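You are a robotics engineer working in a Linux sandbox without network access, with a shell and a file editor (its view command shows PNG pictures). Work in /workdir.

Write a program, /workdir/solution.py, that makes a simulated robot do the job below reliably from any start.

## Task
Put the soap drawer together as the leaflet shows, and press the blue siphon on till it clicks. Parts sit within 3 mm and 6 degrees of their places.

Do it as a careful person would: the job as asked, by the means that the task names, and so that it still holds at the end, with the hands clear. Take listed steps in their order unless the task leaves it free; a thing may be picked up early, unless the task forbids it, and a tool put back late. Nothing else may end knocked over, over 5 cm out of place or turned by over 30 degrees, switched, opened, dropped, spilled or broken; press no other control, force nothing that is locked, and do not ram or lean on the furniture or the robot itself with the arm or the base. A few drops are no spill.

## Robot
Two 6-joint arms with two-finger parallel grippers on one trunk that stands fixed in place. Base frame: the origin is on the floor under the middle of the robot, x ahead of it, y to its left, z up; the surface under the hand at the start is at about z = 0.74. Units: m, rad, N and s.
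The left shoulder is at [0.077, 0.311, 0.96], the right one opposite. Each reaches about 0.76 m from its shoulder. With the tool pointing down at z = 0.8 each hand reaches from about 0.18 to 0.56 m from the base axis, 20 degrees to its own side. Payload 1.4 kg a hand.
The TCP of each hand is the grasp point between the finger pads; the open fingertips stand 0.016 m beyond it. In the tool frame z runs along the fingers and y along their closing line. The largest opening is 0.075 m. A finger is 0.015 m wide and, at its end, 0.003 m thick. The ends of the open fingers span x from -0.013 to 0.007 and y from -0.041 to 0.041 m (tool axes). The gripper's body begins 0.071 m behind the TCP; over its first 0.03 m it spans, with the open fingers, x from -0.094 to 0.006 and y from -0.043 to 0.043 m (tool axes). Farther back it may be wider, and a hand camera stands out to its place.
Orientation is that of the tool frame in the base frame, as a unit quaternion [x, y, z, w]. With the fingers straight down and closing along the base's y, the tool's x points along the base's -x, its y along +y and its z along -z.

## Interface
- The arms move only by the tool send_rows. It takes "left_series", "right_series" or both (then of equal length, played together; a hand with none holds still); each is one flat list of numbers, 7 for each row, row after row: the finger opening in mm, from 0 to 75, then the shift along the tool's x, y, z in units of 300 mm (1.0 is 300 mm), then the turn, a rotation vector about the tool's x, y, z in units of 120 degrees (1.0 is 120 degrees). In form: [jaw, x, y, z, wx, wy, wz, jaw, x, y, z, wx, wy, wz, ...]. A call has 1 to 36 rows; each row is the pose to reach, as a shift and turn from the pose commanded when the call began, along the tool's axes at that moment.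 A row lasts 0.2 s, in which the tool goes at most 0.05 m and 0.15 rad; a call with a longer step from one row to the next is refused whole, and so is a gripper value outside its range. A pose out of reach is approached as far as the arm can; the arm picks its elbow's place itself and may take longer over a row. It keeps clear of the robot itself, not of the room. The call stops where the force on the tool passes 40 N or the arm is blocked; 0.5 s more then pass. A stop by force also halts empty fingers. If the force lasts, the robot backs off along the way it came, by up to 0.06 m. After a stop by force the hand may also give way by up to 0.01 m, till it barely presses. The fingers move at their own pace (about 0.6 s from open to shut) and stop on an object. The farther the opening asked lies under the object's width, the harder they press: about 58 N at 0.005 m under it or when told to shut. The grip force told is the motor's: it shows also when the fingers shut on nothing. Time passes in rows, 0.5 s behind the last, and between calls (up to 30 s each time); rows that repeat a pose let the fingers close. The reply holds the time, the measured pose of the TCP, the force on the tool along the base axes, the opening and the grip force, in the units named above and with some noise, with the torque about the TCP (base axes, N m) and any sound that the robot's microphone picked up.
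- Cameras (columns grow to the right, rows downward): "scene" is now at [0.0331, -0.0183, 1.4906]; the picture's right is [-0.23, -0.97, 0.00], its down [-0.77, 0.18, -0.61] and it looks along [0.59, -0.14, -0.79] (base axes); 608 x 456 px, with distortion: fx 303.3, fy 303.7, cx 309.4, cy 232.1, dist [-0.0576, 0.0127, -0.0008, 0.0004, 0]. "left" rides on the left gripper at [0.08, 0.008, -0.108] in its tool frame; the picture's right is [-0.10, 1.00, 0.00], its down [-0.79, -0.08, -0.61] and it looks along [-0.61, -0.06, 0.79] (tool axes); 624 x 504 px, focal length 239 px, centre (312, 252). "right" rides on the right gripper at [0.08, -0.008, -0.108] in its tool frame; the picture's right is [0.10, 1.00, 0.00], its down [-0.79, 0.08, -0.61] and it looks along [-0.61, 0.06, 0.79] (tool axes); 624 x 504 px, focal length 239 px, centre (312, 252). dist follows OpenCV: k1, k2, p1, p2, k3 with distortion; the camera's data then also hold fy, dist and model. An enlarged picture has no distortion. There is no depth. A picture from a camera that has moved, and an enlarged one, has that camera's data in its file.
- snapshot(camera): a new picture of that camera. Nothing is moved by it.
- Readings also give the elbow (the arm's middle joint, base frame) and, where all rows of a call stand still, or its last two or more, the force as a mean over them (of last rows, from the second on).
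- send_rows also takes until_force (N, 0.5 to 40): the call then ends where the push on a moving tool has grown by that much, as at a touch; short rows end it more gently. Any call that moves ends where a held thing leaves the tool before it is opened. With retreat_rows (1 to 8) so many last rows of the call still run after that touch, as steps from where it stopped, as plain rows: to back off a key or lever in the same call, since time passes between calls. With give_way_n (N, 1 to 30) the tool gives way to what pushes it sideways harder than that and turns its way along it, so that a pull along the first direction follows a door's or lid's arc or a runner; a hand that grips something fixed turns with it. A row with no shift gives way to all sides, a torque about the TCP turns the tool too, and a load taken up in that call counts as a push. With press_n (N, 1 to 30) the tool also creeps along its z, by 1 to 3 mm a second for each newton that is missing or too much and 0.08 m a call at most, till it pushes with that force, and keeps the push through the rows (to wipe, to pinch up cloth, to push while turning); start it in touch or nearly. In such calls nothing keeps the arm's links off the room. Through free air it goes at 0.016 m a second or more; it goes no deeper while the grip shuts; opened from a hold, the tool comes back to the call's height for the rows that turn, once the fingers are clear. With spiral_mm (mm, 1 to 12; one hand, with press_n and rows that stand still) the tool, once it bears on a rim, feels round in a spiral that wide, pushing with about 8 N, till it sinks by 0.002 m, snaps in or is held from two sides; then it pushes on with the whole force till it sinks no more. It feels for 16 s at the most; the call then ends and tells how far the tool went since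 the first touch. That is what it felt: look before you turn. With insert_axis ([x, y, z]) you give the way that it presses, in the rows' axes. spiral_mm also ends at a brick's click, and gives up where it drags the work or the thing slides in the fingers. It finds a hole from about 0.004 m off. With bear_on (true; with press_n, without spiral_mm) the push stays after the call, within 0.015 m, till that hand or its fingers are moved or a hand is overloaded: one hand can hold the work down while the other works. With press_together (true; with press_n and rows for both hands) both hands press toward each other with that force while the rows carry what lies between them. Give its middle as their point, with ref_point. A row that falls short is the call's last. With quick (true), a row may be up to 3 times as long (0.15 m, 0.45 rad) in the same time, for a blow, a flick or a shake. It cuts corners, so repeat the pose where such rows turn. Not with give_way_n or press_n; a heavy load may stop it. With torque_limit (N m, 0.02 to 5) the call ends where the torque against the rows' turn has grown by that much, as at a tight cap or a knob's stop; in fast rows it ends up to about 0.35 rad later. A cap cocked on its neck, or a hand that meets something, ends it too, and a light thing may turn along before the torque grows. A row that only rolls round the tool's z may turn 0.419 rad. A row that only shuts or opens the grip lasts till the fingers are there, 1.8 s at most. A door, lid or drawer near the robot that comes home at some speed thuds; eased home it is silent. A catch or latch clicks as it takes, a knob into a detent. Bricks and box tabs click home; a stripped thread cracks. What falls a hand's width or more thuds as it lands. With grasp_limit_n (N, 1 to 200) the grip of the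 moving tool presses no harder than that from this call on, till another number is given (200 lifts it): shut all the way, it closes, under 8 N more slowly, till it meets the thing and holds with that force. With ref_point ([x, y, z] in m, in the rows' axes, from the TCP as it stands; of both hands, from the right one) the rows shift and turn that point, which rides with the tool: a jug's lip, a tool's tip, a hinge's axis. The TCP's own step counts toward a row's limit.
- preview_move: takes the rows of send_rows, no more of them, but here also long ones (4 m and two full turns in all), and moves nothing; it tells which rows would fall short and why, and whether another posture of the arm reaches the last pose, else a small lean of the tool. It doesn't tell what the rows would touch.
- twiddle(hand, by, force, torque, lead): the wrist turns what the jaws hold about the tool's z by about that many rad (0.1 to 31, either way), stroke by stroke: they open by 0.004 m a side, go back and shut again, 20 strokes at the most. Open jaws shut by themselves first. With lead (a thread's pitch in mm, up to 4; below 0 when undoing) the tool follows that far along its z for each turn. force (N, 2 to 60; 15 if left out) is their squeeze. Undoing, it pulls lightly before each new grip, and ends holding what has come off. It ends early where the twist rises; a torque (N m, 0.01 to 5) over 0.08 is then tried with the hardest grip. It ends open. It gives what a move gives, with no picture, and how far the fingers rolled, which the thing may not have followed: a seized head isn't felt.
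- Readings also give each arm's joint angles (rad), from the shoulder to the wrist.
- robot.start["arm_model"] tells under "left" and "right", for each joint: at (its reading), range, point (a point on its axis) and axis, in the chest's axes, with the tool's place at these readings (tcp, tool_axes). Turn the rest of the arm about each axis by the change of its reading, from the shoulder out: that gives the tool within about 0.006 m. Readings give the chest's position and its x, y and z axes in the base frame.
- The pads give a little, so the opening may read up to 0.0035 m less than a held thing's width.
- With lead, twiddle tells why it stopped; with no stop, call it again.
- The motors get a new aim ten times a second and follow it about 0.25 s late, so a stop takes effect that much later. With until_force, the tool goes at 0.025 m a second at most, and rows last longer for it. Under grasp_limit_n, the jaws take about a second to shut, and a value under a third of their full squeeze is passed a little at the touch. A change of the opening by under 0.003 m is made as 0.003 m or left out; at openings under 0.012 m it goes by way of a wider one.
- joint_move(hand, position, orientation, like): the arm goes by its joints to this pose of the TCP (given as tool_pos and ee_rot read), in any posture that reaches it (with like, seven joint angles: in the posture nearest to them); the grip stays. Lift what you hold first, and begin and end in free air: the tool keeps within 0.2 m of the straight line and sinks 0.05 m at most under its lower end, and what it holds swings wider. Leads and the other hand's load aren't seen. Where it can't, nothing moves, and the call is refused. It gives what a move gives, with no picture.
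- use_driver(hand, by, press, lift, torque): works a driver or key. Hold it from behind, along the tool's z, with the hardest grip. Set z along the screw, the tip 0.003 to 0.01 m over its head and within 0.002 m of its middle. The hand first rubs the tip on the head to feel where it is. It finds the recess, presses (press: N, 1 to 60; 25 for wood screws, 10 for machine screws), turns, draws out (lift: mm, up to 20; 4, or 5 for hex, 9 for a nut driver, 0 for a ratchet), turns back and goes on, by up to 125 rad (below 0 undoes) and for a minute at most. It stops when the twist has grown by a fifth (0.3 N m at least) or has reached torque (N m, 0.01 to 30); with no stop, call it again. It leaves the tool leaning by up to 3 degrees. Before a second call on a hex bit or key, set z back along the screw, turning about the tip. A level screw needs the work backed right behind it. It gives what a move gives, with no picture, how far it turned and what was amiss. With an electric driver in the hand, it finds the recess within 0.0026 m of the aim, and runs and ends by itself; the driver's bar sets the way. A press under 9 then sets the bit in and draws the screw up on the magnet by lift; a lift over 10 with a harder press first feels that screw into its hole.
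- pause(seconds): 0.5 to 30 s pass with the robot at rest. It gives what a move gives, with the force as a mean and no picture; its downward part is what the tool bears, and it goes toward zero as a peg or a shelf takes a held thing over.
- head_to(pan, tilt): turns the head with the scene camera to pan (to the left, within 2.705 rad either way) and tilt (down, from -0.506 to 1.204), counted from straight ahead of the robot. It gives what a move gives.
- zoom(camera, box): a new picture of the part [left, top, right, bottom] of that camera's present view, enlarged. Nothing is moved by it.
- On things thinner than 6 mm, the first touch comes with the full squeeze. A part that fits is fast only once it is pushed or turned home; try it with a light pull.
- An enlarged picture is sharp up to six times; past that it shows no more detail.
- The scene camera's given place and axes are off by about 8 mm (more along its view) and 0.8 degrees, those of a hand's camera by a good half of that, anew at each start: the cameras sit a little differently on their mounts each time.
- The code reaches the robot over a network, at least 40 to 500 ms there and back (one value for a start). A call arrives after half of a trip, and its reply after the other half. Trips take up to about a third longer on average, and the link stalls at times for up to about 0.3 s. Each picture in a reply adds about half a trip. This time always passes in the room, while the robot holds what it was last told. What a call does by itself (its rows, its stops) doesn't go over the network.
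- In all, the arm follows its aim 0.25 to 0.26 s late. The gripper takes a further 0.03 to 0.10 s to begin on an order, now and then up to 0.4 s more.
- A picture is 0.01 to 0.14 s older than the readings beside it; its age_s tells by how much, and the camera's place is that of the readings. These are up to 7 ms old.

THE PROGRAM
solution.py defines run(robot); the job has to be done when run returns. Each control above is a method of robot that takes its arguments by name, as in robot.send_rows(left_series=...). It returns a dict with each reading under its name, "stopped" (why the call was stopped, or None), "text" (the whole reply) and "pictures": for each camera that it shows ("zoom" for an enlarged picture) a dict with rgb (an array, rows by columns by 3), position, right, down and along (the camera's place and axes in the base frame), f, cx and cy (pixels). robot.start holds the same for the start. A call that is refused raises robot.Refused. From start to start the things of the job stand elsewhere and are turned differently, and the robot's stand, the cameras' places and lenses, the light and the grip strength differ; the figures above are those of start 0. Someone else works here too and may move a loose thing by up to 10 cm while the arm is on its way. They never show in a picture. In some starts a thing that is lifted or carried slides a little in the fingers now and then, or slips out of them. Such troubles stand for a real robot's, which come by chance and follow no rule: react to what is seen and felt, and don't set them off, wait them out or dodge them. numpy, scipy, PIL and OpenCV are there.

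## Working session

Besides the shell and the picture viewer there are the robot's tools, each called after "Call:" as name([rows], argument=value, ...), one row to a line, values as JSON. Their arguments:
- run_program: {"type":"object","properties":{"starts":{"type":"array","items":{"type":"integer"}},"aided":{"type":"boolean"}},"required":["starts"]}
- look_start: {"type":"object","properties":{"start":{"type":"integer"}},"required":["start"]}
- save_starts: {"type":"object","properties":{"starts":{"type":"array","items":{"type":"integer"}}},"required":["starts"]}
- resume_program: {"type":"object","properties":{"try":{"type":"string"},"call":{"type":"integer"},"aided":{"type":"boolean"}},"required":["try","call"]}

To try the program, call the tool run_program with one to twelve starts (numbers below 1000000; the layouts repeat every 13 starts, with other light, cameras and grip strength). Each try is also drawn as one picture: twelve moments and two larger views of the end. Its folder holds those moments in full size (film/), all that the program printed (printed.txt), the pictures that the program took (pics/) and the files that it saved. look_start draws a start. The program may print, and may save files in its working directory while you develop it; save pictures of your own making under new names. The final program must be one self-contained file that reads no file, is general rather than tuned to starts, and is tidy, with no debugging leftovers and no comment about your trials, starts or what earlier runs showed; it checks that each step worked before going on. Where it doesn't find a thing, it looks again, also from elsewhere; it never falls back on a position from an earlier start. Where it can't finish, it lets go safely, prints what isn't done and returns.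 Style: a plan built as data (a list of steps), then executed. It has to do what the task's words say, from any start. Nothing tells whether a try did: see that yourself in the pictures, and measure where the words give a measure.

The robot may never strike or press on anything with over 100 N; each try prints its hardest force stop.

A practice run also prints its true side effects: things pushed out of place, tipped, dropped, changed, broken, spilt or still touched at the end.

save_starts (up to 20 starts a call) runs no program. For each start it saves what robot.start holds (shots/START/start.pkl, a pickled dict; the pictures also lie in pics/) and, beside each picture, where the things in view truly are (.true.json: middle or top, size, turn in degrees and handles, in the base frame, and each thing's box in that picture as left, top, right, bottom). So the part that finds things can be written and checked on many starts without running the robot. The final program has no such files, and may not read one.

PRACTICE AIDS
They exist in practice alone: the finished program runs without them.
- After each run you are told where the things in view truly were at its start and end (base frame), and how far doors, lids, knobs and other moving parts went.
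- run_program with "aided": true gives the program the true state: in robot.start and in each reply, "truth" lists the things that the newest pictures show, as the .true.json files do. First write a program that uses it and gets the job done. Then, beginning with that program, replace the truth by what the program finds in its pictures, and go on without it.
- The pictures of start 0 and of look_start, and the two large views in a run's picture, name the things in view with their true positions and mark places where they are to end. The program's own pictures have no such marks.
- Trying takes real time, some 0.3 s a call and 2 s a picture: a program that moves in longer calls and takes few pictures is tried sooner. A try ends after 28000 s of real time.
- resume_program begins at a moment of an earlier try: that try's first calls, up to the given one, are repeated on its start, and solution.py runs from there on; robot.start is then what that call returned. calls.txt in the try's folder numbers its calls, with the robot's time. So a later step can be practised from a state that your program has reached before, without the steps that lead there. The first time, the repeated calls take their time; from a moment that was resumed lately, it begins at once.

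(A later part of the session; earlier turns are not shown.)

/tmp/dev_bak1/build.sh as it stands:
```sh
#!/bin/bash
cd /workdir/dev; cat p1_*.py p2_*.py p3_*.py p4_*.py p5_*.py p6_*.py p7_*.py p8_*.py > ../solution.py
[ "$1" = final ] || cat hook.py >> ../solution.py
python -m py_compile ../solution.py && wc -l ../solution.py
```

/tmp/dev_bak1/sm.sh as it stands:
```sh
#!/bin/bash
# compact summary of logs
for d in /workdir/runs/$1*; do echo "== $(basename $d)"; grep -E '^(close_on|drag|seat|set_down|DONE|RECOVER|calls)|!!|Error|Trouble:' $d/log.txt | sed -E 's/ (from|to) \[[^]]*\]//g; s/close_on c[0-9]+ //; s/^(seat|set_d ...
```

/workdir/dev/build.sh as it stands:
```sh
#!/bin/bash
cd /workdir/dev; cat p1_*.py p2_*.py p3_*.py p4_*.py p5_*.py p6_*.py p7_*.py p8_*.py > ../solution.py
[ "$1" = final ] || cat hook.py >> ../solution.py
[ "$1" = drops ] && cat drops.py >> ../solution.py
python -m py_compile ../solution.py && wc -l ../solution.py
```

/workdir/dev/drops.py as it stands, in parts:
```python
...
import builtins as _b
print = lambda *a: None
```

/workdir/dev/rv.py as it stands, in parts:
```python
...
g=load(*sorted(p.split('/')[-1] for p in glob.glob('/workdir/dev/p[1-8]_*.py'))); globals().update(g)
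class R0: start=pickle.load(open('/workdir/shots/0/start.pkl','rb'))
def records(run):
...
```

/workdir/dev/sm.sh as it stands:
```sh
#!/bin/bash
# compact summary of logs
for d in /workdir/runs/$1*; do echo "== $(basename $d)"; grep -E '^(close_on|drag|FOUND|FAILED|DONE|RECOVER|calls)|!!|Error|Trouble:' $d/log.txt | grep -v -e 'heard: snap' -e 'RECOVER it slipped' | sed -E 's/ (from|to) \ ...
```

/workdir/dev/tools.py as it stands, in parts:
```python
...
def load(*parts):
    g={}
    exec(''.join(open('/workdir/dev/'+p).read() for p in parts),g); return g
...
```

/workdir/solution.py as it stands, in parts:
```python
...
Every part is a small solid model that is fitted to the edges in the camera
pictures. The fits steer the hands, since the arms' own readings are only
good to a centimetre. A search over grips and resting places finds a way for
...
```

Call:
run_program(starts=[107,108,109,110])

```text
start 107: the program crashed; ended at 1 s after 1 calls; force stops 0; side effects: none; picture: runs/027_start107/film.png
truly, at the start (base frame, m): soap drawer tray middle [0.388, -0.025, 0.767], turned 2.0 degrees; liquid gauge middle [0.558, -0.199, 0.785], turned -56.0 degrees; drawer divider middle [0.591, -0.249, 0.785], turned -56.0 degrees; softener cover middle [0.477, 0.161, 0.752], turned -1.0 degrees; drawer front middle [0.53, 0.313, 0.779], turned 64.0 degrees; siphon middle [0.494, -0.344, 0.749], turned -136.0 degrees; slotted block middle [0.574, -0.223, 0.753], turned -56.0 degrees
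truly, at the end (base frame, m): soap drawer tray middle [0.388, -0.025, 0.767], turned 2.0 degrees; liquid gauge middle [0.558, -0.199, 0.785], turned -56.0 degrees; drawer divider middle [0.591, -0.249, 0.785], turned -56.0 degrees; softener cover middle [0.477, 0.161, 0.752], turned -1.0 degrees; drawer front middle [0.53, 0.313, 0.779], turned 64.0 degrees; siphon middle [0.494, -0.344, 0.749], turned -136.0 degrees; slotted block middle [0.574, -0.223, 0.753], turned -56.0 degrees
Traceback (most recent call last):
  File "solution.py", line 2070, in run
    _run(_Robot(robot))
    ~~~~^^^^^^^^^^^^^^^
  File "solution.py", line 1984, in run
    job = Job(robot)
  File "solution.py", line 2034, in w
    r = f(self, *a, **k)
  File "solution.py", line 1718, in __init__
    arm.find_own_fingers()
    ~~~~~~~~~~~~~~~~~~~~^^
  File "solution.py", line 2034, in w
    r = f(self, *a, **k)
  File "solution.py", line 975, in find_own_fingers
    self.grip(jaw)
    ~~~~~~~~~^^^^^
  File "solution.py", line 943, in grip
    self.send([self.command] * 2, [min(75, jaw)] * 2, touching=True)
    ~~~~~~~~~^^^^^^^^^^^^^^^^^^^^^^^^^^^^^^^^^^^^^^^^^^^^^^^^^^^^^^^
  File "solution.py", line 2096, in _send2
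    return _send(self, commands, jaws, *a, **k)
  File "solution.py", line 2035, in w
    if after: after(self, r, b, *a, **k)
              ~~~~~^^^^^^^^^^^^^^^^^^^^^
  File "solution.py", line 2059, in <lambda>
    _wrap(Arm, "send", None, lambda self, r, b, cmds, jaws, *a, **k: _log(f"   send c{_S['calls']} {self.side[0]} n{len(cmds)} jaw{self.opening:.1f} read-cmd{_g(gap(cmds[-1], self.reading))} F{np.array(self.reply[self.side + '_contact_force'])}") if (k.get("touching") or r) else None)
                                                                     ~~~~^^^^^^^^^^^^^^^^^^^^^^^^^^^^^^^^^^^^^^^^^^^^^^^^^^^^^^^^^^^^^^^^^^^^^^^^^^^^^^^^^^^^^^^^^^^^^^^^^^^^^^^^^^^^^^^^^^^^^^^^^^^^^^^^^^^^^^^^^^^^^^^^^^^^^^^^^^^^^^^^^^^^^^^^^^^^^
  File "solution.py", line 2002, in _log
    print(*a, file=_LOG, flush=True)
    ~~~~~^^^^^^^^^^^^^^^^^^^^^^^^^^^
TypeError: <lambda>() got an unexpected keyword argument 'file'

During handling of the above exception, another exception occurred:

Traceback (most recent call last):
  File "solution.py", line 2072, in run
    _log(_tb.format_exc()); print("EXC", repr(e)[:150])
    ~~~~^^^^^^^^^^^^^^^^^^
  File "solution.py", line 2002, in _log
    print(*a, file=_LOG, flush=True)
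    ~~~~~^^^^^^^^^^^^^^^^^^^^^^^^^^^
TypeError: <lambda>() got an unexpected keyword argument 'file'

start 108: the program crashed; ended at 1 s after 1 calls; force stops 0; side effects: none; picture: runs/027_start108/film.png
truly, at the start (base frame, m): soap drawer tray middle [0.55, 0.09, 0.767], turned -132.0 degrees; liquid gauge middle [0.445, -0.133, 0.785], turned -65.0 degrees; drawer divider middle [0.471, -0.187, 0.785], turned -65.0 degrees; softener cover middle [0.34, 0.254, 0.752], turned 148.0 degrees; drawer front middle [0.58, 0.353, 0.779], turned 90.0 degrees; siphon middle [0.287, 0.061, 0.749], turned -56.0 degrees; slotted block middle [0.458, -0.159, 0.753], turned -65.0 degrees
truly, at the end (base frame, m): soap drawer tray middle [0.55, 0.09, 0.767], turned -132.0 degrees; liquid gauge middle [0.445, -0.133, 0.785], turned -65.0 degrees; drawer divider middle [0.471, -0.187, 0.785], turned -65.0 degrees; softener cover middle [0.34, 0.254, 0.752], turned 148.0 degrees; drawer front middle [0.58, 0.353, 0.779], turned 90.0 degrees; siphon middle [0.287, 0.061, 0.749], turned -56.0 degrees; slotted block middle [0.458, -0.159, 0.753], turned -65.0 degrees
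Traceback (most recent call last):
  File "solution.py", line 2070, in run
    _run(_Robot(robot))
    ~~~~^^^^^^^^^^^^^^^
  File "solution.py", line 1984, in run
    job = Job(robot)
  File "solution.py", line 2034, in w
    r = f(self, *a, **k)
  File "solution.py", line 1718, in __init__
    arm.find_own_fingers()
    ~~~~~~~~~~~~~~~~~~~~^^
  File "solution.py", line 2034, in w
    r = f(self, *a, **k)
  File "solution.py", line 975, in find_own_fingers
    self.grip(jaw)
    ~~~~~~~~~^^^^^
  File "solution.py", line 943, in grip
    self.send([self.command] * 2, [min(75, jaw)] * 2, touching=True)
    ~~~~~~~~~^^^^^^^^^^^^^^^^^^^^^^^^^^^^^^^^^^^^^^^^^^^^^^^^^^^^^^^
  File "solution.py", line 2096, in _send2
    return _send(self, commands, jaws, *a, **k)
  File "solution.py", line 2035, in w
    if after: after(self, r, b, *a, **k)
              ~~~~~^^^^^^^^^^^^^^^^^^^^^
  File "solution.py", line 2059, in <lambda>
    _wrap(Arm, "send", None, lambda self, r, b, cmds, jaws, *a, **k: _log(f"   send c{_S['calls']} {self.side[0]} n{len(cmds)} jaw{self.opening:.1f} read-cmd{_g(gap(cmds[-1], self.reading))} F{np.array(self.reply[self.side + '_contact_force'])}") if (k.get("touching") or r) else None)
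                                                                     ~~~~^^^^^^^^^^^^^^^^^^^^^^^^^^^^^^^^^^^^^^^^^^^^^^^^^^^^^^^^^^^^^^^^^^^^^^^^^^^^^^^^^^^^^^^^^^^^^^^^^^^^^^^^^^^^^^^^^^^^^^^^^^^^^^^^^^^^^^^^^^^^^^^^^^^^^^^^^^^^^^^^^^^^^^^^^^^^^
  File "solution.py", line 2002, in _log
    print(*a, file=_LOG, flush=True)
    ~~~~~^^^^^^^^^^^^^^^^^^^^^^^^^^^
TypeError: <lambda>() got an unexpected keyword argument 'file'

During handling of the above exception, another exception occurred:

Traceback (most recent call last):
  File "solution.py", line 2072, in run
    _log(_tb.format_exc()); print("EXC", repr(e)[:150])
    ~~~~^^^^^^^^^^^^^^^^^^
  File "solution.py", line 2002, in _log
    print(*a, file=_LOG, flush=True)
    ~~~~~^^^^^^^^^^^^^^^^^^^^^^^^^^^
TypeError: <lambda>() got an unexpected keyword argument 'file'

start 109: the program crashed; ended at 1 s after 1 calls; force stops 0; side effects: none; picture: runs/027_start109/film.png
truly, at the start (base frame, m): soap drawer tray middle [0.644, 0.073, 0.767], turned -116.0 degrees; liquid gauge middle [0.548, -0.144, 0.785], turned -103.0 degrees; drawer divider middle [0.535, -0.203, 0.785], turned -103.0 degrees; softener cover middle [0.493, 0.388, 0.752], turned -12.0 degrees; drawer front middle [0.452, 0.232, 0.779], turned 22.0 degrees; siphon middle [0.404, -0.129, 0.749], turned 0.0 degrees; slotted block middle [0.542, -0.172, 0.753], turned -103.0 degrees
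truly, at the end (base frame, m): soap drawer tray middle [0.644, 0.073, 0.767], turned -116.0 degrees; liquid gauge middle [0.548, -0.144, 0.785], turned -103.0 degrees; drawer divider middle [0.535, -0.203, 0.785], turned -103.0 degrees; softener cover middle [0.493, 0.388, 0.752], turned -12.0 degrees; drawer front middle [0.452, 0.232, 0.779], turned 22.0 degrees; siphon middle [0.404, -0.129, 0.749], turned 0.0 degrees; slotted block middle [0.542, -0.172, 0.753], turned -103.0 degrees
Traceback (most recent call last):
  File "solution.py", line 2070, in run
    _run(_Robot(robot))
    ~~~~^^^^^^^^^^^^^^^
  File "solution.py", line 1984, in run
    job = Job(robot)
  File "solution.py", line 2034, in w
    r = f(self, *a, **k)
  File "solution.py", line 1718, in __init__
    arm.find_own_fingers()
    ~~~~~~~~~~~~~~~~~~~~^^
  File "solution.py", line 2034, in w
    r = f(self, *a, **k)
  File "solution.py", line 975, in find_own_fingers
    self.grip(jaw)
    ~~~~~~~~~^^^^^
  File "solution.py", line 943, in grip
    self.send([self.command] * 2, [min(75, jaw)] * 2, touching=True)
    ~~~~~~~~~^^^^^^^^^^^^^^^^^^^^^^^^^^^^^^^^^^^^^^^^^^^^^^^^^^^^^^^
  File "solution.py", line 2096, in _send2
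    return _send(self, commands, jaws, *a, **k)
  File "solution.py", line 2035, in w
    if after: after(self, r, b, *a, **k)
              ~~~~~^^^^^^^^^^^^^^^^^^^^^
  File "solution.py", line 2059, in <lambda>
    _wrap(Arm, "send", None, lambda self, r, b, cmds, jaws, *a, **k: _log(f"   send c{_S['calls']} {self.side[0]} n{len(cmds)} jaw{self.opening:.1f} read-cmd{_g(gap(cmds[-1], self.reading))} F{np.array(self.reply[self.side + '_contact_force'])}") if (k.get("touching") or r) else None)
                                                                     ~~~~^^^^^^^^^^^^^^^^^^^^^^^^^^^^^^^^^^^^^^^^^^^^^^^^^^^^^^^^^^^^^^^^^^^^^^^^^^^^^^^^^^^^^^^^^^^^^^^^^^^^^^^^^^^^^^^^^^^^^^^^^^^^^^^^^^^^^^^^^^^^^^^^^^^^^^^^^^^^^^^^^^^^^^^^^^^^^
  File "solution.py", line 2002, in _log
    print(*a, file=_LOG, flush=True)
    ~~~~~^^^^^^^^^^^^^^^^^^^^^^^^^^^
TypeError: <lambda>() got an unexpected keyword argument 'file'

During handling of the above exception, another exception occurred:

Traceback (most recent call last):
  File "solution.py", line 2072, in run
    _log(_tb.format_exc()); print("EXC", repr(e)[:150])
    ~~~~^^^^^^^^^^^^^^^^^^
  File "solution.py", line 2002, in _log
    print(*a, file=_LOG, flush=True)
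    ~~~~~^^^^^^^^^^^^^^^^^^^^^^^^^^^
TypeError: <lambda>() got an unexpected keyword argument 'file'

start 110: the program crashed; ended at 1 s after 1 calls; force stops 0; side effects: none; picture: runs/027_start110/film.png
truly, at the start (base frame, m): soap drawer tray middle [0.458, -0.087, 0.767], turned 164.0 degrees; liquid gauge middle [0.457, -0.29, 0.785], turned -83.0 degrees; drawer divider middle [0.464, -0.35, 0.785], turned -83.0 degrees; softener cover middle [0.449, 0.218, 0.752], turned 112.0 degrees; drawer front middle [0.6, 0.121, 0.779], turned -152.0 degrees; siphon middle [0.613, -0.34, 0.749], turned -45.0 degrees; slotted block middle [0.46, -0.319, 0.753], turned -83.0 degrees
truly, at the end (base frame, m): soap drawer tray middle [0.458, -0.087, 0.767], turned 164.0 degrees; liquid gauge middle [0.457, -0.29, 0.785], turned -83.0 degrees; drawer divider middle [0.464, -0.35, 0.785], turned -83.0 degrees; softener cover middle [0.449, 0.218, 0.752], turned 112.0 degrees; drawer front middle [0.6, 0.121, 0.779], turned -152.0 degrees; siphon middle [0.613, -0.34, 0.749], turned -45.0 degrees; slotted block middle [0.46, -0.319, 0.753], turned -83.0 degrees
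Traceback (most recent call last):
  File "solution.py", line 2070, in run
    _run(_Robot(robot))
    ~~~~^^^^^^^^^^^^^^^
  File "solution.py", line 1984, in run
    job = Job(robot)
  File "solution.py", line 2034, in w
    r = f(self, *a, **k)
  File "solution.py", line 1718, in __init__
    arm.find_own_fingers()
    ~~~~~~~~~~~~~~~~~~~~^^
  File "solution.py", line 2034, in w
    r = f(self, *a, **k)
  File "solution.py", line 975, in find_own_fingers
    self.grip(jaw)
    ~~~~~~~~~^^^^^
  File "solution.py", line 943, in grip
    self.send([self.command] * 2, [min(75, jaw)] * 2, touching=True)
    ~~~~~~~~~^^^^^^^^^^^^^^^^^^^^^^^^^^^^^^^^^^^^^^^^^^^^^^^^^^^^^^^
  File "solution.py", line 2096, in _send2
    return _send(self, commands, jaws, *a, **k)
  File "solution.py", line 2035, in w
    if after: after(self, r, b, *a, **k)
              ~~~~~^^^^^^^^^^^^^^^^^^^^^
  File "solution.py", line 2059, in <lambda>
    _wrap(Arm, "send", None, lambda self, r, b, cmds, jaws, *a, **k: _log(f"   send c{_S['calls']} {self.side[0]} n{len(cmds)} jaw{self.opening:.1f} read-cmd{_g(gap(cmds[-1], self.reading))} F{np.array(self.reply[self.side + '_contact_force'])}") if (k.get("touching") or r) else None)
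                                                                     ~~~~^^^^^^^^^^^^^^^^^^^^^^^^^^^^^^^^^^^^^^^^^^^^^^^^^^^^^^^^^^^^^^^^^^^^^^^^^^^^^^^^^^^^^^^^^^^^^^^^^^^^^^^^^^^^^^^^^^^^^^^^^^^^^^^^^^^^^^^^^^^^^^^^^^^^^^^^^^^^^^^^^^^^^^^^^^^^^
  File "solution.py", line 2002, in _log
    print(*a, file=_LOG, flush=True)
    ~~~~~^^^^^^^^^^^^^^^^^^^^^^^^^^^
TypeError: <lambda>() got an unexpected keyword argument 'file'

During handling of the above exception, another exception occurred:

Traceback (most recent call last):
  File "solution.py", line 2072, in run
    _log(_tb.format_exc()); print("EXC", repr(e)[:150])
    ~~~~^^^^^^^^^^^^^^^^^^
  File "solution.py", line 2002, in _log
    print(*a, file=_LOG, flush=True)
    ~~~~~^^^^^^^^^^^^^^^^^^^^^^^^^^^
TypeError: <lambda>() got an unexpected keyword argument 'file'
```

```bash
cd /workdir/dev; sed -i '/^import builtins as _b/d; s/^print = lambda \*a: None/_print = print\nprint = lambda *a, **k: _print(*a, **k) if k or str(a[0]).startswith("EXC") else None/' drops.py; cat > smoke.py <<'E'
import pickle,runpy,os,numpy as np,cv2
os.chdir('/tmp')
S=pickle.load(open('/workdir/shots/0/start.pkl','rb'))
class Stop(BaseException): pass
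class R:
    start=S; Refused=type('Refused',(Exception,),{}); n=0
    def rep(s,**k):
        s.n+=1
        if s.n>14: raise Stop
        return dict(S,stopped=None,text='',**k)
    def send_rows(s,**k): return s.rep()
    def snapshot(s,camera): return s.rep()
    def zoom(s,camera,box):
        p=dict(S['pictures'][camera]); l,t,r,b=box; k=624/(r-l)
        p['rgb']=cv2.warpAffine(p['rgb'],np.array([[k,0,-l*k],[0,k,-t*k]]),(624,504)); p['f']*=k; p['cx']=(p['cx']-l)*k; p['cy']=(p['cy']-t)*k
        return s.rep(pictures={'zoom':p})
try: runpy.run_path('/workdir/solution.py')['run'](R())
except Stop: print('smoke ok')
E
echo 'python smoke.py; python -m pyflakes ../solution.py 2>/dev/null | head' >> build.sh; ./build.sh drops
```

```text
2107 ../solution.py
smoke ok
```

Call:
run_program(starts=[107,108,109,110,111,112])

```text
start 107: the program ran to its end; ended at 1538 s after 1250 calls; force stops 0; side effects: none; picture: runs/028_start107/film.png
truly, at the start (base frame, m): soap drawer tray middle [0.388, -0.025, 0.767], turned 2.0 degrees; liquid gauge middle [0.558, -0.199, 0.785], turned -56.0 degrees; drawer divider middle [0.591, -0.249, 0.785], turned -56.0 degrees; softener cover middle [0.477, 0.161, 0.752], turned -1.0 degrees; drawer front middle [0.53, 0.313, 0.779], turned 64.0 degrees; siphon middle [0.494, -0.344, 0.749], turned -136.0 degrees; slotted block middle [0.574, -0.223, 0.753], turned -56.0 degrees
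truly, at the end (base frame, m): soap drawer tray middle [0.396, -0.021, 0.767], turned 3.0 degrees; liquid gauge middle [0.49, -0.169, 0.746], turned 172.0 degrees; drawer divider middle [0.402, -0.049, 0.781], turned 3.0 degrees; softener cover middle [0.373, 0.078, 0.749], turned -1.0 degrees; drawer front middle [0.269, -0.027, 0.78], turned 3.0 degrees; siphon middle [0.362, -0.052, 0.781], turned -180.0 degrees; slotted block middle [0.574, -0.223, 0.753], turned -56.0 degrees

start 108: the program ran to its end; ended at 807 s after 676 calls; force stops 0; side effects: none; picture: runs/028_start108/film.png
truly, at the start (base frame, m): soap drawer tray middle [0.55, 0.09, 0.767], turned -132.0 degrees; liquid gauge middle [0.445, -0.133, 0.785], turned -65.0 degrees; drawer divider middle [0.471, -0.187, 0.785], turned -65.0 degrees; softener cover middle [0.34, 0.254, 0.752], turned 148.0 degrees; drawer front middle [0.58, 0.353, 0.779], turned 90.0 degrees; siphon middle [0.287, 0.061, 0.749], turned -56.0 degrees; slotted block middle [0.458, -0.159, 0.753], turned -65.0 degrees
truly, at the end (base frame, m): soap drawer tray middle [0.407, 0.049, 0.767], turned -135.0 degrees; liquid gauge middle [0.389, -0.01, 0.781], turned -135.0 degrees; drawer divider middle [0.443, -0.069, 0.741], turned -1.0 degrees; softener cover middle [0.427, 0.11, 0.798], turned -135.0 degrees; drawer front middle [0.497, 0.139, 0.78], turned -135.0 degrees; siphon middle [0.411, 0.095, 0.781], turned -14.0 degrees; slotted block middle [0.458, -0.162, 0.753], turned -65.0 degrees

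start 109: the program ran to its end; ended at 654 s after 549 calls; force stops 0; side effects: none; picture: runs/028_start109/film.png
truly, at the start (base frame, m): soap drawer tray middle [0.644, 0.073, 0.767], turned -116.0 degrees; liquid gauge middle [0.548, -0.144, 0.785], turned -103.0 degrees; drawer divider middle [0.535, -0.203, 0.785], turned -103.0 degrees; softener cover middle [0.493, 0.388, 0.752], turned -12.0 degrees; drawer front middle [0.452, 0.232, 0.779], turned 22.0 degrees; siphon middle [0.404, -0.129, 0.749], turned 0.0 degrees; slotted block middle [0.542, -0.172, 0.753], turned -103.0 degrees
truly, at the end (base frame, m): soap drawer tray middle [0.374, 0.053, 0.767], turned 179.0 degrees; liquid gauge middle [0.319, 0.024, 0.781], turned -1.0 degrees; drawer divider middle [0.37, 0.082, 0.781], turned -1.0 degrees; softener cover middle [0.432, 0.081, 0.798], turned 179.0 degrees; drawer front middle [0.501, 0.051, 0.78], turned 179.0 degrees; siphon middle [0.41, 0.081, 0.781], turned 162.0 degrees

start 110: the program ran to its end; ended at 1323 s after 1419 calls; force stops 0; side effects: none; picture: runs/028_start110/film.png
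truly, at the start (base frame, m): soap drawer tray middle [0.458, -0.087, 0.767], turned 164.0 degrees; liquid gauge middle [0.457, -0.29, 0.785], turned -83.0 degrees; drawer divider middle [0.464, -0.35, 0.785], turned -83.0 degrees; softener cover middle [0.449, 0.218, 0.752], turned 112.0 degrees; drawer front middle [0.6, 0.121, 0.779], turned -152.0 degrees; siphon middle [0.613, -0.34, 0.749], turned -45.0 degrees; slotted block middle [0.46, -0.319, 0.753], turned -83.0 degrees
truly, at the end (base frame, m): soap drawer tray middle [0.41, -0.078, 0.767], turned -127.0 degrees; liquid gauge middle [0.477, -0.201, 0.767], turned 4.0 degrees; drawer divider middle [0.464, -0.259, 0.785], turned -92.0 degrees; softener cover middle [0.449, 0.218, 0.752], turned 112.0 degrees; drawer front middle [0.6, 0.121, 0.779], turned -152.0 degrees; siphon middle [0.613, -0.34, 0.749], turned -45.0 degrees; slotted block middle [0.463, -0.227, 0.753], turned -92.0 degrees; soap drawer leaflet middle [0.874, -0.126, 0.873], turned -96.0 degrees

start 111: the program ran to its end; ended at 1346 s after 916 calls; force stops 0; side effects: none; picture: runs/028_start111/film.png
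truly, at the start (base frame, m): soap drawer tray middle [0.606, -0.003, 0.767], turned -127.0 degrees; liquid gauge middle [0.406, -0.197, 0.785], turned -63.0 degrees; drawer divider middle [0.433, -0.251, 0.785], turned -63.0 degrees; softener cover middle [0.357, 0.236, 0.752], turned 39.0 degrees; drawer front middle [0.432, 0.088, 0.779], turned 168.0 degrees; siphon middle [0.585, -0.313, 0.749], turned 166.0 degrees; slotted block middle [0.418, -0.223, 0.753], turned -63.0 degrees
truly, at the end (base frame, m): soap drawer tray middle [0.385, 0.002, 0.767], turned -113.0 degrees; liquid gauge middle [0.39, -0.06, 0.781], turned 67.0 degrees; drawer divider middle [0.322, -0.228, 0.741], turned -176.0 degrees; softener cover middle [0.357, 0.236, 0.752], turned 39.0 degrees; drawer front middle [0.435, 0.119, 0.78], turned -113.0 degrees; siphon middle [0.585, -0.313, 0.749], turned 166.0 degrees; slotted block middle [0.419, -0.223, 0.753], turned -63.0 degrees

start 112: the program ran to its end; ended at 1459 s after 920 calls; force stops 0; side effects: none; picture: runs/028_start112/film.png
truly, at the start (base frame, m): soap drawer tray middle [0.49, 0.127, 0.767], turned -86.0 degrees; liquid gauge middle [0.457, -0.083, 0.785], turned -92.0 degrees; drawer divider middle [0.455, -0.143, 0.785], turned -92.0 degrees; softener cover middle [0.333, 0.365, 0.752], turned 157.0 degrees; drawer front middle [0.624, 0.036, 0.779], turned 19.0 degrees; siphon middle [0.318, 0.124, 0.749], turned 133.0 degrees; slotted block middle [0.456, -0.112, 0.753], turned -92.0 degrees
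truly, at the end (base frame, m): soap drawer tray middle [0.499, 0.127, 0.767], turned -85.0 degrees; liquid gauge middle [0.536, 0.057, 0.755], turned -179.0 degrees; drawer divider middle [0.502, -0.026, 0.766], turned -86.0 degrees; softener cover middle [0.465, 0.18, 0.798], turned -85.0 degrees; drawer front middle [0.487, 0.254, 0.78], turned -85.0 degrees; siphon middle [0.467, 0.16, 0.781], turned 104.0 degrees
```

```bash
cd /workdir/dev; ./sm.sh 028
```

```text
== 028_start107
gauge/r:20>20 w3 tray;DROP;@ [488,-178,746] up[-1.0,-0.1,-0.1] slant #8;drag;tray/r:0>0 w6;drag;tray/r:0>0 w6;drag;tray/r:0>0 w6;drag;tray/r:0>0 w6;drag;tray/r:0>0 w6;drag;tray/r:0>0 w6;drag;tray/r:0>0 w6;drag;tray/r:0>0 w6;drag;tray/r:0>0 w6;drag;tray/r:0>0 w6;drag;tray/r:0>0 w6;drag;tray/r:0>0 w6;drag;tray/r:0>0 w6;drag;tray/r:0>0 w6;drag;tray/r:0>0 w6;drag;tray/r:0>0 w6;drag;tray/r:0>0 w6;drag;tray/r:0>0 w6;drag;tray/r:0>0 w6;drag;tray/r:0>0 w6;drag;tray/r:0>0 w6;drag;tray/r:0>0 w6;drag;tray/r:0>0 w6;drag;tray/r:0>0 w6;FAILED gauge the gauge would not go in;divider/r:20>19 w3 tray;OK-di;siphon/r:44>45 w18;siphon/r:0>0 w18 tray;OK-si;cover/l:10>9 w6 tray;DROP;@ False #172;@ False #174;@ [458,90,749] up[-0.3,0,-0.9] slant #178;cover/l:0>0 w0 RAKE SLANT;@ [425,73,749] up[-0.3,0,-0.9] slant #186;cover/l:1>0 w0 RAKE SLANT;@ [369,65,749] up[-0.3,0,-0.9] slant #193;cover/l:1>0 w0 RAKE SLANT;@ [374,63,749] up[-0.3,0,-0.9] slant #200;cover/l:0>0 w0 RAKE SLANT;@ [384,63,770] up[-0.3,0,0.9] slant #207;cover/l:8>9 w6 SLANT tray;R:fingers shut to 0 mm on the cover;cover/l:18>0 w6 SLANT tray;R:fingers shut to 0 mm on the cover;cover/l:18>0 w6 SLANT tray;R:fingers shut to 0 mm on the cover;cover/l:8>9 w6 SLANT tray;R:fingers shut to 0 mm on the cover;FAILED cover the cover would not go in;front/l:9>9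 w14 tray;DROP;@ [474,261,751] up[1.0,0,0] #235;front/l:44>45 w15;SLIP;@ [445,272,751] up[1.0,0,0] #246;front/l:50>39 w15;R:front is the other way round;front/l:44>45 w15;front/l:0>0 w14 tray;SLIP;@ [467,248,779] up[0,0,1.0] #265;front/l:10>9 w14 tray;OK-fr;calls 1250 real 1734 cpu 422;
== 028_start108
siphon/r:44>45 w18;drag;tray/l:0>0 w3;gauge/r:2>0 w3 tray;DROP;@ [442,-92,756] up[-0.9,0,0.4] slant #21;gauge/r:21>45 w24 SLANT block;R:fingers shut to 0 mm on the gauge;gauge/r:17>49 w54 SLANT block;gauge/r:1>0 w3 tray;OK-ga;divider/r:4>0 w3 tray;DROP;@ [447,-69,742] up[-1.0,0,0] #60;divider/r:0>0 w24;R:fingers shut to 34.7 mm on the divider;divider/r:0>0 w24;R:fingers shut to 34.7 mm on the divider;divider/r:0>0 w24;R:fingers shut to 34.7 mm on the divider;divider/r:0>0 w24;R:fingers shut to 34.7 mm on the divider;FAILED divider the divider would not go in;siphon/l:0>0 w18 tray;DROP;@ [414,92,782] up[0,0,1.0] on tray INTRAY[-40,-29] #90;siphon/l:0>0 w18 tray;OK-si;cover/l:0>0 w6 tray;R:cover is not where it was;cover/l:10>10 w6 tray;DROP;@ [379,210,752] up[0,0,1.0] #109;cover/l:9>9 w6 tray;OK-co;front/l:19>20 w14;DROP;@ [510,307,779] up[0,0,1.0] #133;front/l:10>10 w14 tray;SLIP;@ [511,307,779] up[0,0,1.0] #140;front/l:9>10 w14 tray;R:fingers shut to 20.4 mm on the front;front/l:0>0 w14 tray;R:fingers shut to 20.7 mm on the front;front/l:10>10 w14 tray;OK-fr;calls 676 real 923 cpu 191;
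== 028_start109
drag;tray/l:44>45 w3;R:tray is not where it was;drag;tray/l:45>45 w3;gauge/r:20>20 w3 tray;DROP;@ [313,20,796] up[-1.0,0,0] slant INTRAY[60,24] #18;gauge/r:39>50 w54 SLANT block;gauge/r:20>20 w3 tray;OK-ga;divider/r:20>20 w3 tray;DROP;@ [478,-164,768] up[0,-1.0,0] slant #53;divider/l:47>39 w3 SLANT tray; !! 273 t324 (left hand): the force on the tool changed by as much as was asked; the commanded pose now lies o; !! 274 t326 (left hand): the force on the tool changed by as much as was asked; the commanded pose now lies o;OK-di;siphon/r:39>50 w18;R:siphon is the other way round;siphon/r:0>0 w18;DROP;@ [366,-131,749] up[-1.0,0,0] #78;siphon/r:33>55 w18;siphon/l:10>9 w18 tray;OK-si;cover/l:10>9 w30 tray;OK-co;front/l:9>9 w14 tray;OK-fr;calls 549 real 785 cpu 149;
== 028_start110
drag;tray/r:0>0 w3;gauge/r:1>0 w3 tray;DROP;@ [441,-215,742] up[-1.0,0,0] #14;gauge/r:0>0 w24;gauge/r:44>45 w24 block;4x R:gauge does not thread in;FAILED gauge the gauge would not go in;5x R:gauge does not thread in;FAILED divider the divider would not go in;5x R:gauge does not thread in;FAILED siphon the siphon would not go in;5x R:gauge does not thread in;FAILED front the front would not go in; !! 1417 t1320 (right hand): the force on the tool changed by as much as was asked; the commanded pose now lie;calls 1419 real 2060 cpu 371;
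== 028_start111
front/l:19>20 w14;DROP;@ [521,236,779] up[0,0,1.0] #9;drag;tray/r:25>25 w3;gauge/r:2>0 w3 tray;DROP;@ [353,-66,797] up[1.0,0,0] slant INTRAY[63,16] #22;gauge/l:64>25 w24 SLANT tray;OK-ga;divider/r:2>0 w3 tray;DROP;@ [338,-235,742] up[-1.0,0,0] #43;drag;tray/l:0>0 w6;drag;tray/l:0>0 w6;drag;tray/l:0>0 w6;drag;tray/l:0>0 w6;drag;tray/l:0>0 w6;drag;tray/l:0>0 w6;drag;tray/l:0>0 w6;drag;tray/l:0>0 w6;drag;tray/l:0>0 w6;drag;tray/l:0>0 w6;drag;tray/l:0>0 w6;drag;tray/l:0>0 w6;drag;tray/l:0>0 w6;drag;tray/l:0>0 w6;drag;tray/l:0>0 w6;drag;tray/l:0>0 w6;drag;tray/l:0>0 w6;drag;tray/r:0>0 w3;drag;tray/l:0>0 w6;drag;tray/l:0>0 w6;drag;tray/l:0>0 w6;drag;tray/l:0>0 w6;drag;tray/l:0>0 w6;drag;tray/l:0>0 w6;FAILED divider the divider would not go in;siphon/r:33>55 w18;R:siphon is not where it was;siphon/r:33>55 w18;R:siphon is not where it was;siphon/r:33>55 w18;R:siphon is not where it was;siphon/r:33>55 w18;R:siphon is not where it was;siphon/r:33>55 w18;R:siphon is not where it was;FAILED siphon the siphon would not go in;front/l:10>10 w14 tray;R:fingers shut to 20.7 mm on the front;front/l:10>10 w14 tray;R:fingers shut to 20.4 mm on the front;front/l:10>10 w14 tray;R:fingers shut to 20.9 mm on the front;front/l:0>0 w14 tray;OK-fr;calls 916 real 1383 cpu 299;
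== 028_start112
gauge/l:30>30 w3 tray;DROP;@ False #8;@ False #10;@ False #14;@ [531,59,750] up[-1.0,-0.2,0] slant INTRAY[73,33] #16;gauge/l:15>15 w0 RAKE SLANT;@ False #25;@ [529,61,756] up[0.9,0.4,0] slant INTRAY[69,31] #27;gauge/l:15>14 w0 RAKE SLANT;@ False #34;@ [529,62,756] up[-0.9,-0.4,0] slant INTRAY[69,31] #36;gauge/l:15>15 w0 RAKE SLANT;@ False #43;@ False #45;@ [529,58,749] up[-1.0,-0.2,0] slant INTRAY[72,29] #49;gauge/l:14>15 w0 RAKE SLANT;@ False #57;@ False #59;@ False #63;@ False #65;@ [530,58,748] up[-1.0,-0.2,0] slant INTRAY[72,29] #69;gauge/l:14>15 w0 RAKE SLANT;@ False #77;@ [532,64,757] up[0.9,0.4,0] slant INTRAY[70,31] #79;gauge/l:14>15 w0 RAKE SLANT;@ False #86;@ [559,77,755] up[0.9,-0.3,0.1] slant INTRAY[61,58] #88;gauge/l:14>15 w0 RAKE SLANT;R:gauge is not where it was;@ False #93;@ False #95;@ False #99;@ False #101;3x R:no way to pick up the gauge;FAILED gauge the gauge would not go in;divider/l:40>40 w3 tray;DROP;@ False #113;@ [499,-19,766] up[-0.7,0,0.7] slant #115;@ [536,60,749] up[1.0,0.3,0] slant INTRAY[74,34] #119;divider/r:23>19 w24 SLANT;R:fingers shut to 34.9 mm on the divider;FAILED divider the right arm cannot reach;siphon/l:0>0 w18;R:siphon is the other way round;DROP;@ [324,134,749] up[-1.0,0,0] #136;siphon/l:44>45 w18;siphon/l:9>9 w18 tray;OK-si;cover/l:10>10 w6 tray;OK-co;front/r:55>55 w14 SWIVEL; !! 816 t1292 heard: thud;DROP;@ [344,78,779] up[0,0,1.0] #182;front/l:0>0 w14 tray;OK-fr;calls 920 real 1454 cpu 283;
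```

```bash
cd /workdir/dev; grep -A6 -m1 'close_on.*divider/right lean 0>0 w24' ../runs/028_start108/log.txt | cut -c1-130; grep -A5 -m1 'close_on.*siphon' ../runs/028_start111/log.txt | cut -c1-130;  grep -A7 -m1 'close_on.*front/left lean 10>10' ../runs/028_start111/log.txt | cut -c1-130; grep -A9 -m1 'lean 44>45 w24 block' ../runs/028_start110/log.txt | cut -c1-130;
```

```text
close_on c258 t307 divider/right lean 0>0 w24 from [411. -70. 742.] to [ 325. -188.  741.]
  look#63 c261 r tool[2.0 -0.8 0.0 0.1 0.0 -0.1] tr0.90/221 bl0.61/494 ga0.77/137 di0.55/425
  look#64 c263 r tool[-0.3 0.2 -0.3 -0.1 -0.2 0.0] bl0.55/128 di0.57/320
  look#65 c265 r tool[-0.1 0.1 0.1 -0.0 -0.2 0.0] bl0.55/138 di0.57/320
  look#66 c267 r tool[0.0 -0.1 0.1 -0.0 -0.1 0.0] bl0.60/107 di0.59/320
   send c268 r n3 jaw37.7 read-cmd[-0.1 0.4 1.9 -0.1 -0.2 0.1] F[2.1 1.6 5.3]
   send c269 r n2 jaw34.7 read-cmd[0.3 -0.5 1.6 0.0 0.0 0.0] F[-1.  -0.3  4.2]
close_on c725 t1100 siphon/right lean 33>55 w18 from [ 583. -335.  749.] to [ 505. -135.  740.]
  look#166 c728 r tool[0.1 -0.0 0.1 -0.0 -0.0 -0.0] si0.00/390 LOST siphon
RECOVER the siphon is not where it was
   send c729 r n2 jaw47.9 read-cmd[0.4 -0.1 0.8 0.2 -0.0 0.1] F[-1.2  1.4  0.8]
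  table#167 c738 known ['tr', 'bl', 'ga', 'di', 'co', 'fr', 'si']
  look#168 c741 l tool[-0.5 2.8 0.8 -0.2 -0.1 -2.6] tr0.75/640 bl0.85/218 di0.52/127
close_on c805 t1201 front/left lean 10>10 w14 tray from [525. 230. 740.] to [435. 121. 740.]
  look#181 c808 l tool[-2.9 -7.1 4.4 -0.4 -0.7 -2.0] tr0.68/69 fr0.72/405
  look#182 c810 l tool[-0.1 -0.3 1.3 0.1 0.1 -0.0] fr0.77/294
  look#183 c812 l tool[-0.1 -0.0 0.9 0.2 0.1 -0.0] fr0.71/312
  look#184 c814 l tool[-0.0 0.1 -0.7 0.3 0.1 -0.0] fr0.66/207
   send c815 l n2 jaw20.7 read-cmd[0.4 -0.2 -0.3 -0.4 -0.1 -0.1] F[0.8 0.  2. ]
RECOVER the fingers shut to 20.7 mm on the front
   send c816 l n2 jaw30.7 read-cmd[0.4 -0.3 -0.2 -0.3 0.0 -0.0] F[ 0.6 -0.2  0.2]
close_on c113 t126 gauge/right lean 44>45 w24 block from [ 550. -142.  742.] to [ 455. -290.  748.]
  look#25 c116 r tool[0.3 1.2 -0.5 -0.3 0.5 0.2] tr0.80/320 ga0.78/416
  look#26 c118 r tool[-0.1 -0.1 -0.1 0.9 -0.0 0.0] ga0.89/320
  look#27 c120 r tool[-0.1 -0.1 0.2 -0.3 0.1 0.1] tr0.10/22 ga0.95/320 fr0.19/37 LOST tray,front
   send c121 r n3 jaw37.8 read-cmd[-0.7 1.2 2.4 -0.1 -0.0 -0.0] F[ 0.1 -0.2  3. ]
   send c122 r n2 jaw22.7 read-cmd[-1.2 2.6 2.4 0.9 0.2 0.0] F[-3.2  0.1  2.1]
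  look#28 c124 r tool[0.2 -0.3 -1.2 -0.4 0.0 -0.5] tr0.25/13 ga0.85/320 slid[-1.6 -0.3 1.7 0.2 0.0 0.1]
thread c124 t144 
  look#29 c129 r tool[1.4 3.0 1.1 0.2 -0.6 -0.2] tr0.88/352 bl0.75/589 ga0.86/466 slid[-0.3 -0.1 0.5 0.2 -0.1 0.0]
  look#30 c132 r tool[-0.3 0.5 0.4 -0.1 -0.1 -0.2] bl0.70/509 ga0.86/371 di0.69/137 slid[-0.9 0.1 -0.3 -0.1 -0.8 -0.0]
```

```bash
cd /workdir/dev; sed -n '/look#30 c132/,+12p' ../runs/028_start110/log.txt | cut -c1-150; grep -B3 'look#166' ../runs/028_start111/log.txt | cut -c1-150; grep -E 'search siphon' ../runs/028_start111/log.txt; python rv.py 028_start108 64:0 028_start111 166:0 184:0 028_start110 30:0 30:1 31:0 -c 3 -s 0.8
```

```text
  look#30 c132 r tool[-0.3 0.5 0.4 -0.1 -0.1 -0.2] bl0.70/509 ga0.86/371 di0.69/137 slid[-0.9 0.1 -0.3 -0.1 -0.8 -0.0]
  look#31 c135 r tool[-0.1 -0.4 0.4 -0.1 -0.1 0.1] bl0.69/514 ga0.85/378 di0.67/154 slid[0.2 -0.0 0.3 0.0 0.3 -0.0]
  look#32 c138 r tool[0.4 0.1 0.1 -0.1 -0.1 0.0] bl0.71/526 ga0.77/379 di0.71/149 slid[-0.1 0.0 -0.0 -0.0 -0.1 -0.0]
   send c139 r n5 jaw22.7 read-cmd[1.4 3.8 10.9 2.6 0.4 -1.0] F[-1.9  1.2  7.7]
  look#33 c141 r tool[0.0 0.3 0.9 0.2 0.0 -0.0] bl0.63/542 ga0.86/365 di0.45/140 slid[0.7 -0.0 0.0 0.1 0.5 -0.0]
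  look#34 c144 r tool[-0.3 0.7 -0.3 -0.7 -0.1 0.1] bl0.67/558 ga0.86/372 di0.68/155 slid[-0.9 0.1 -0.1 -0.1 -0.7 0.0]
  look#35 c147 r tool[-0.0 -0.2 -0.0 0.3 0.1 0.0] bl0.69/563 ga0.86/379 di0.72/144 slid[-0.2 -0.0 0.0 -0.0 -0.2 0.0]
  look#36 c150 r tool[-0.1 -0.4 -0.2 0.1 0.1 -0.0] bl0.68/519 ga0.81/372 di0.73/146 slid[-0.9 0.1 -0.5 -0.3 -0.8 0.2]
   send c151 r n5 jaw22.7 read-cmd[-0.1 4.9 11.8 2.8 0.5 -1.0] F[-2.3  0.5  8.2]
  look#37 c153 r tool[0.2 -0.1 0.8 0.2 -0.0 -0.1] bl0.62/532 ga0.86/363 di0.34/103 slid[2.0 -0.1 0.6 0.3 1.7 -0.3]
  look#38 c156 r tool[-0.2 -0.5 -0.6 -0.3 0.0 0.1] bl0.66/515 ga0.85/373 di0.54/140 slid[-1.0 0.1 -0.3 -0.0 -0.8 -0.0]
  look#39 c159 r tool[0.1 0.3 -0.0 0.1 -0.0 0.0] bl0.64/470 ga0.77/372 di0.49/130 slid[0.1 -0.0 0.2 0.0 0.2 0.0]
  look#40 c162 r tool[-0.2 0.1 -0.7 -0.1 0.1 -0.0] bl0.67/480 ga0.77/372 di0.49/143 slid[0.1 -0.1 0.2 0.0 0.2 0.0]
  table#164 c722 known ['tr', 'bl', 'ga', 'di', 'co', 'fr', 'si']
  look#165 c725 l tool[-0.5 3.5 0.7 -0.3 0.0 -2.7] tr0.71/640 bl0.81/223 di0.53/127
close_on c725 t1100 siphon/right lean 33>55 w18 from [ 583. -335.  749.] to [ 505. -135.  740.]
  look#166 c728 r tool[0.1 -0.0 0.1 -0.0 -0.0 -0.0] si0.00/390 LOST siphon
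  search siphon [592,-308,749] up[-1.0,0.0,0.0] 
  search siphon [551,-325,749] up[-1.0,0.0,-0.0] 
```

View /tmp/a.png

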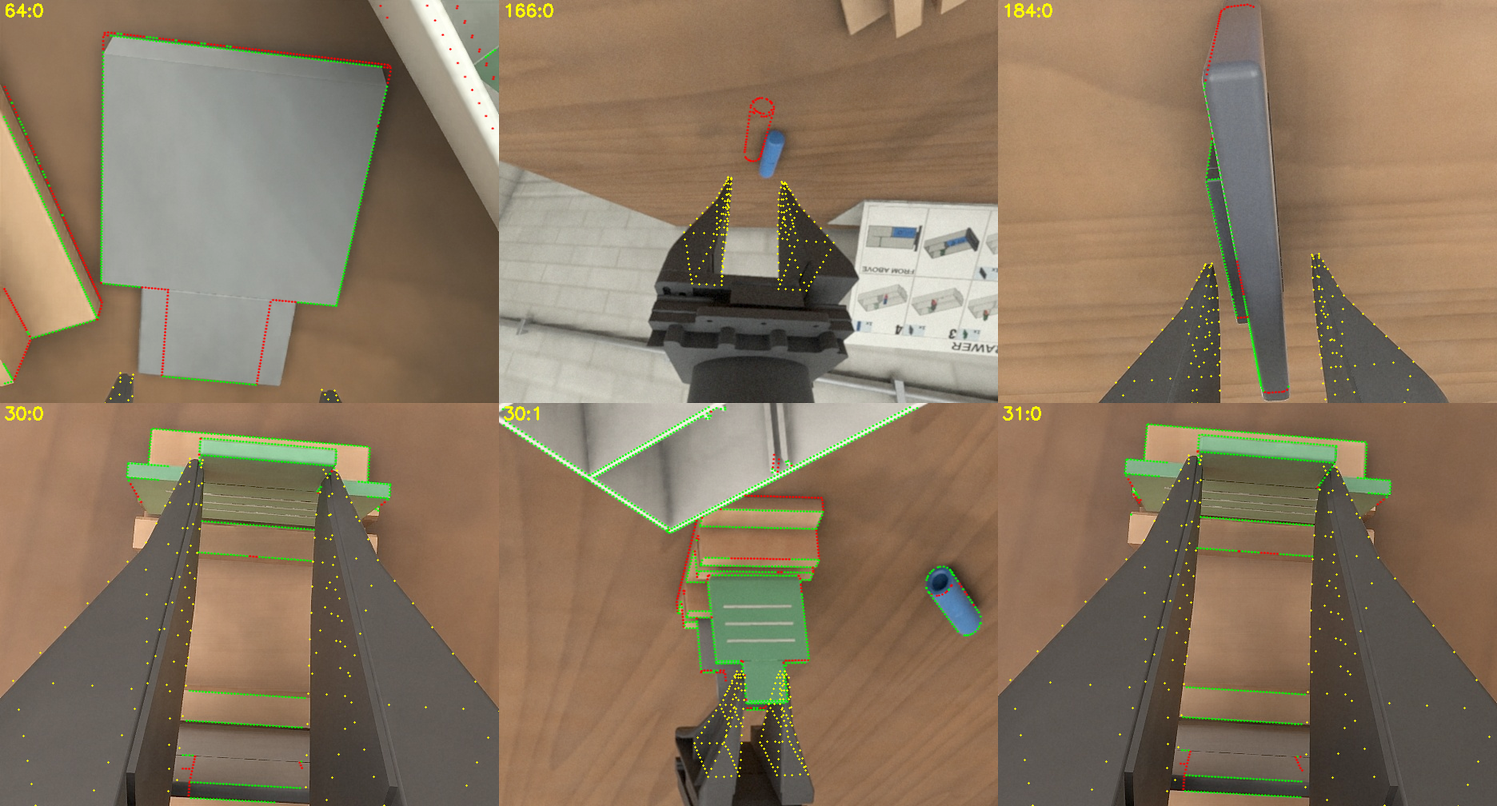

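```bash
cd /workdir/dev; python rv.py 028_start108 65:0 028_start110 26:0 028_start112 16:0 16:1 27:0 25:0 -c 3 -s 0.8 -raw; sed -n '/close_on.*front\/left lean 9>10/,+12p' ../runs/028_start108/log.txt | cut -c1-110
```

```text
close_on c594 t700 front/left lean 9>10 w14 tray from [514. 306. 740.] to [500. 141. 740.]
  look#143 c597 l tool[-1.2 0.5 8.1 0.6 -1.3 0.4] tr0.69/167 fr0.81/463
  look#144 c599 l tool[0.2 -0.2 -0.4 -0.1 -0.2 -0.0] tr0.47/17 fr0.84/194
  look#145 c601 l tool[0.2 0.1 -0.4 -0.0 -0.1 0.0] tr0.50/14 fr0.84/198
   send c602 l n2 jaw20.4 read-cmd[-0.4 -0.3 -0.2 -0.2 -0.0 0.2] F[ 0.1 -1.1  3.1]
RECOVER the fingers shut to 20.4 mm on the front
   send c603 l n2 jaw30.6 read-cmd[0.2 -0.5 -0.5 -0.1 0.0 -0.0] F[-2.1 -0.2  0.5]
  table#146 c612 known ['tr', 'bl', 'ga', 'di', 'co', 'fr', 'si']
  look#147 c615 r tool[2.4 -2.1 0.6 0.2 -0.1 1.3] tr0.81/640 bl0.75/135 ga0.87/123 di0.69/253 co0.76/127
close_on c615 t725 front/left lean 0>0 w14 tray from [514. 306. 740.] to [497. 142. 740.]
  look#148 c618 l tool[-5.4 -1.4 8.0 0.6 -1.0 0.8] fr0.78/392
  look#149 c620 l tool[0.1 0.2 -0.6 -0.0 -0.3 0.0] tr0.50/15 fr0.77/191
  look#150 c622 l tool[0.1 0.1 -0.3 -0.0 -0.1 0.0] tr0.40/15 fr0.77/199
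```

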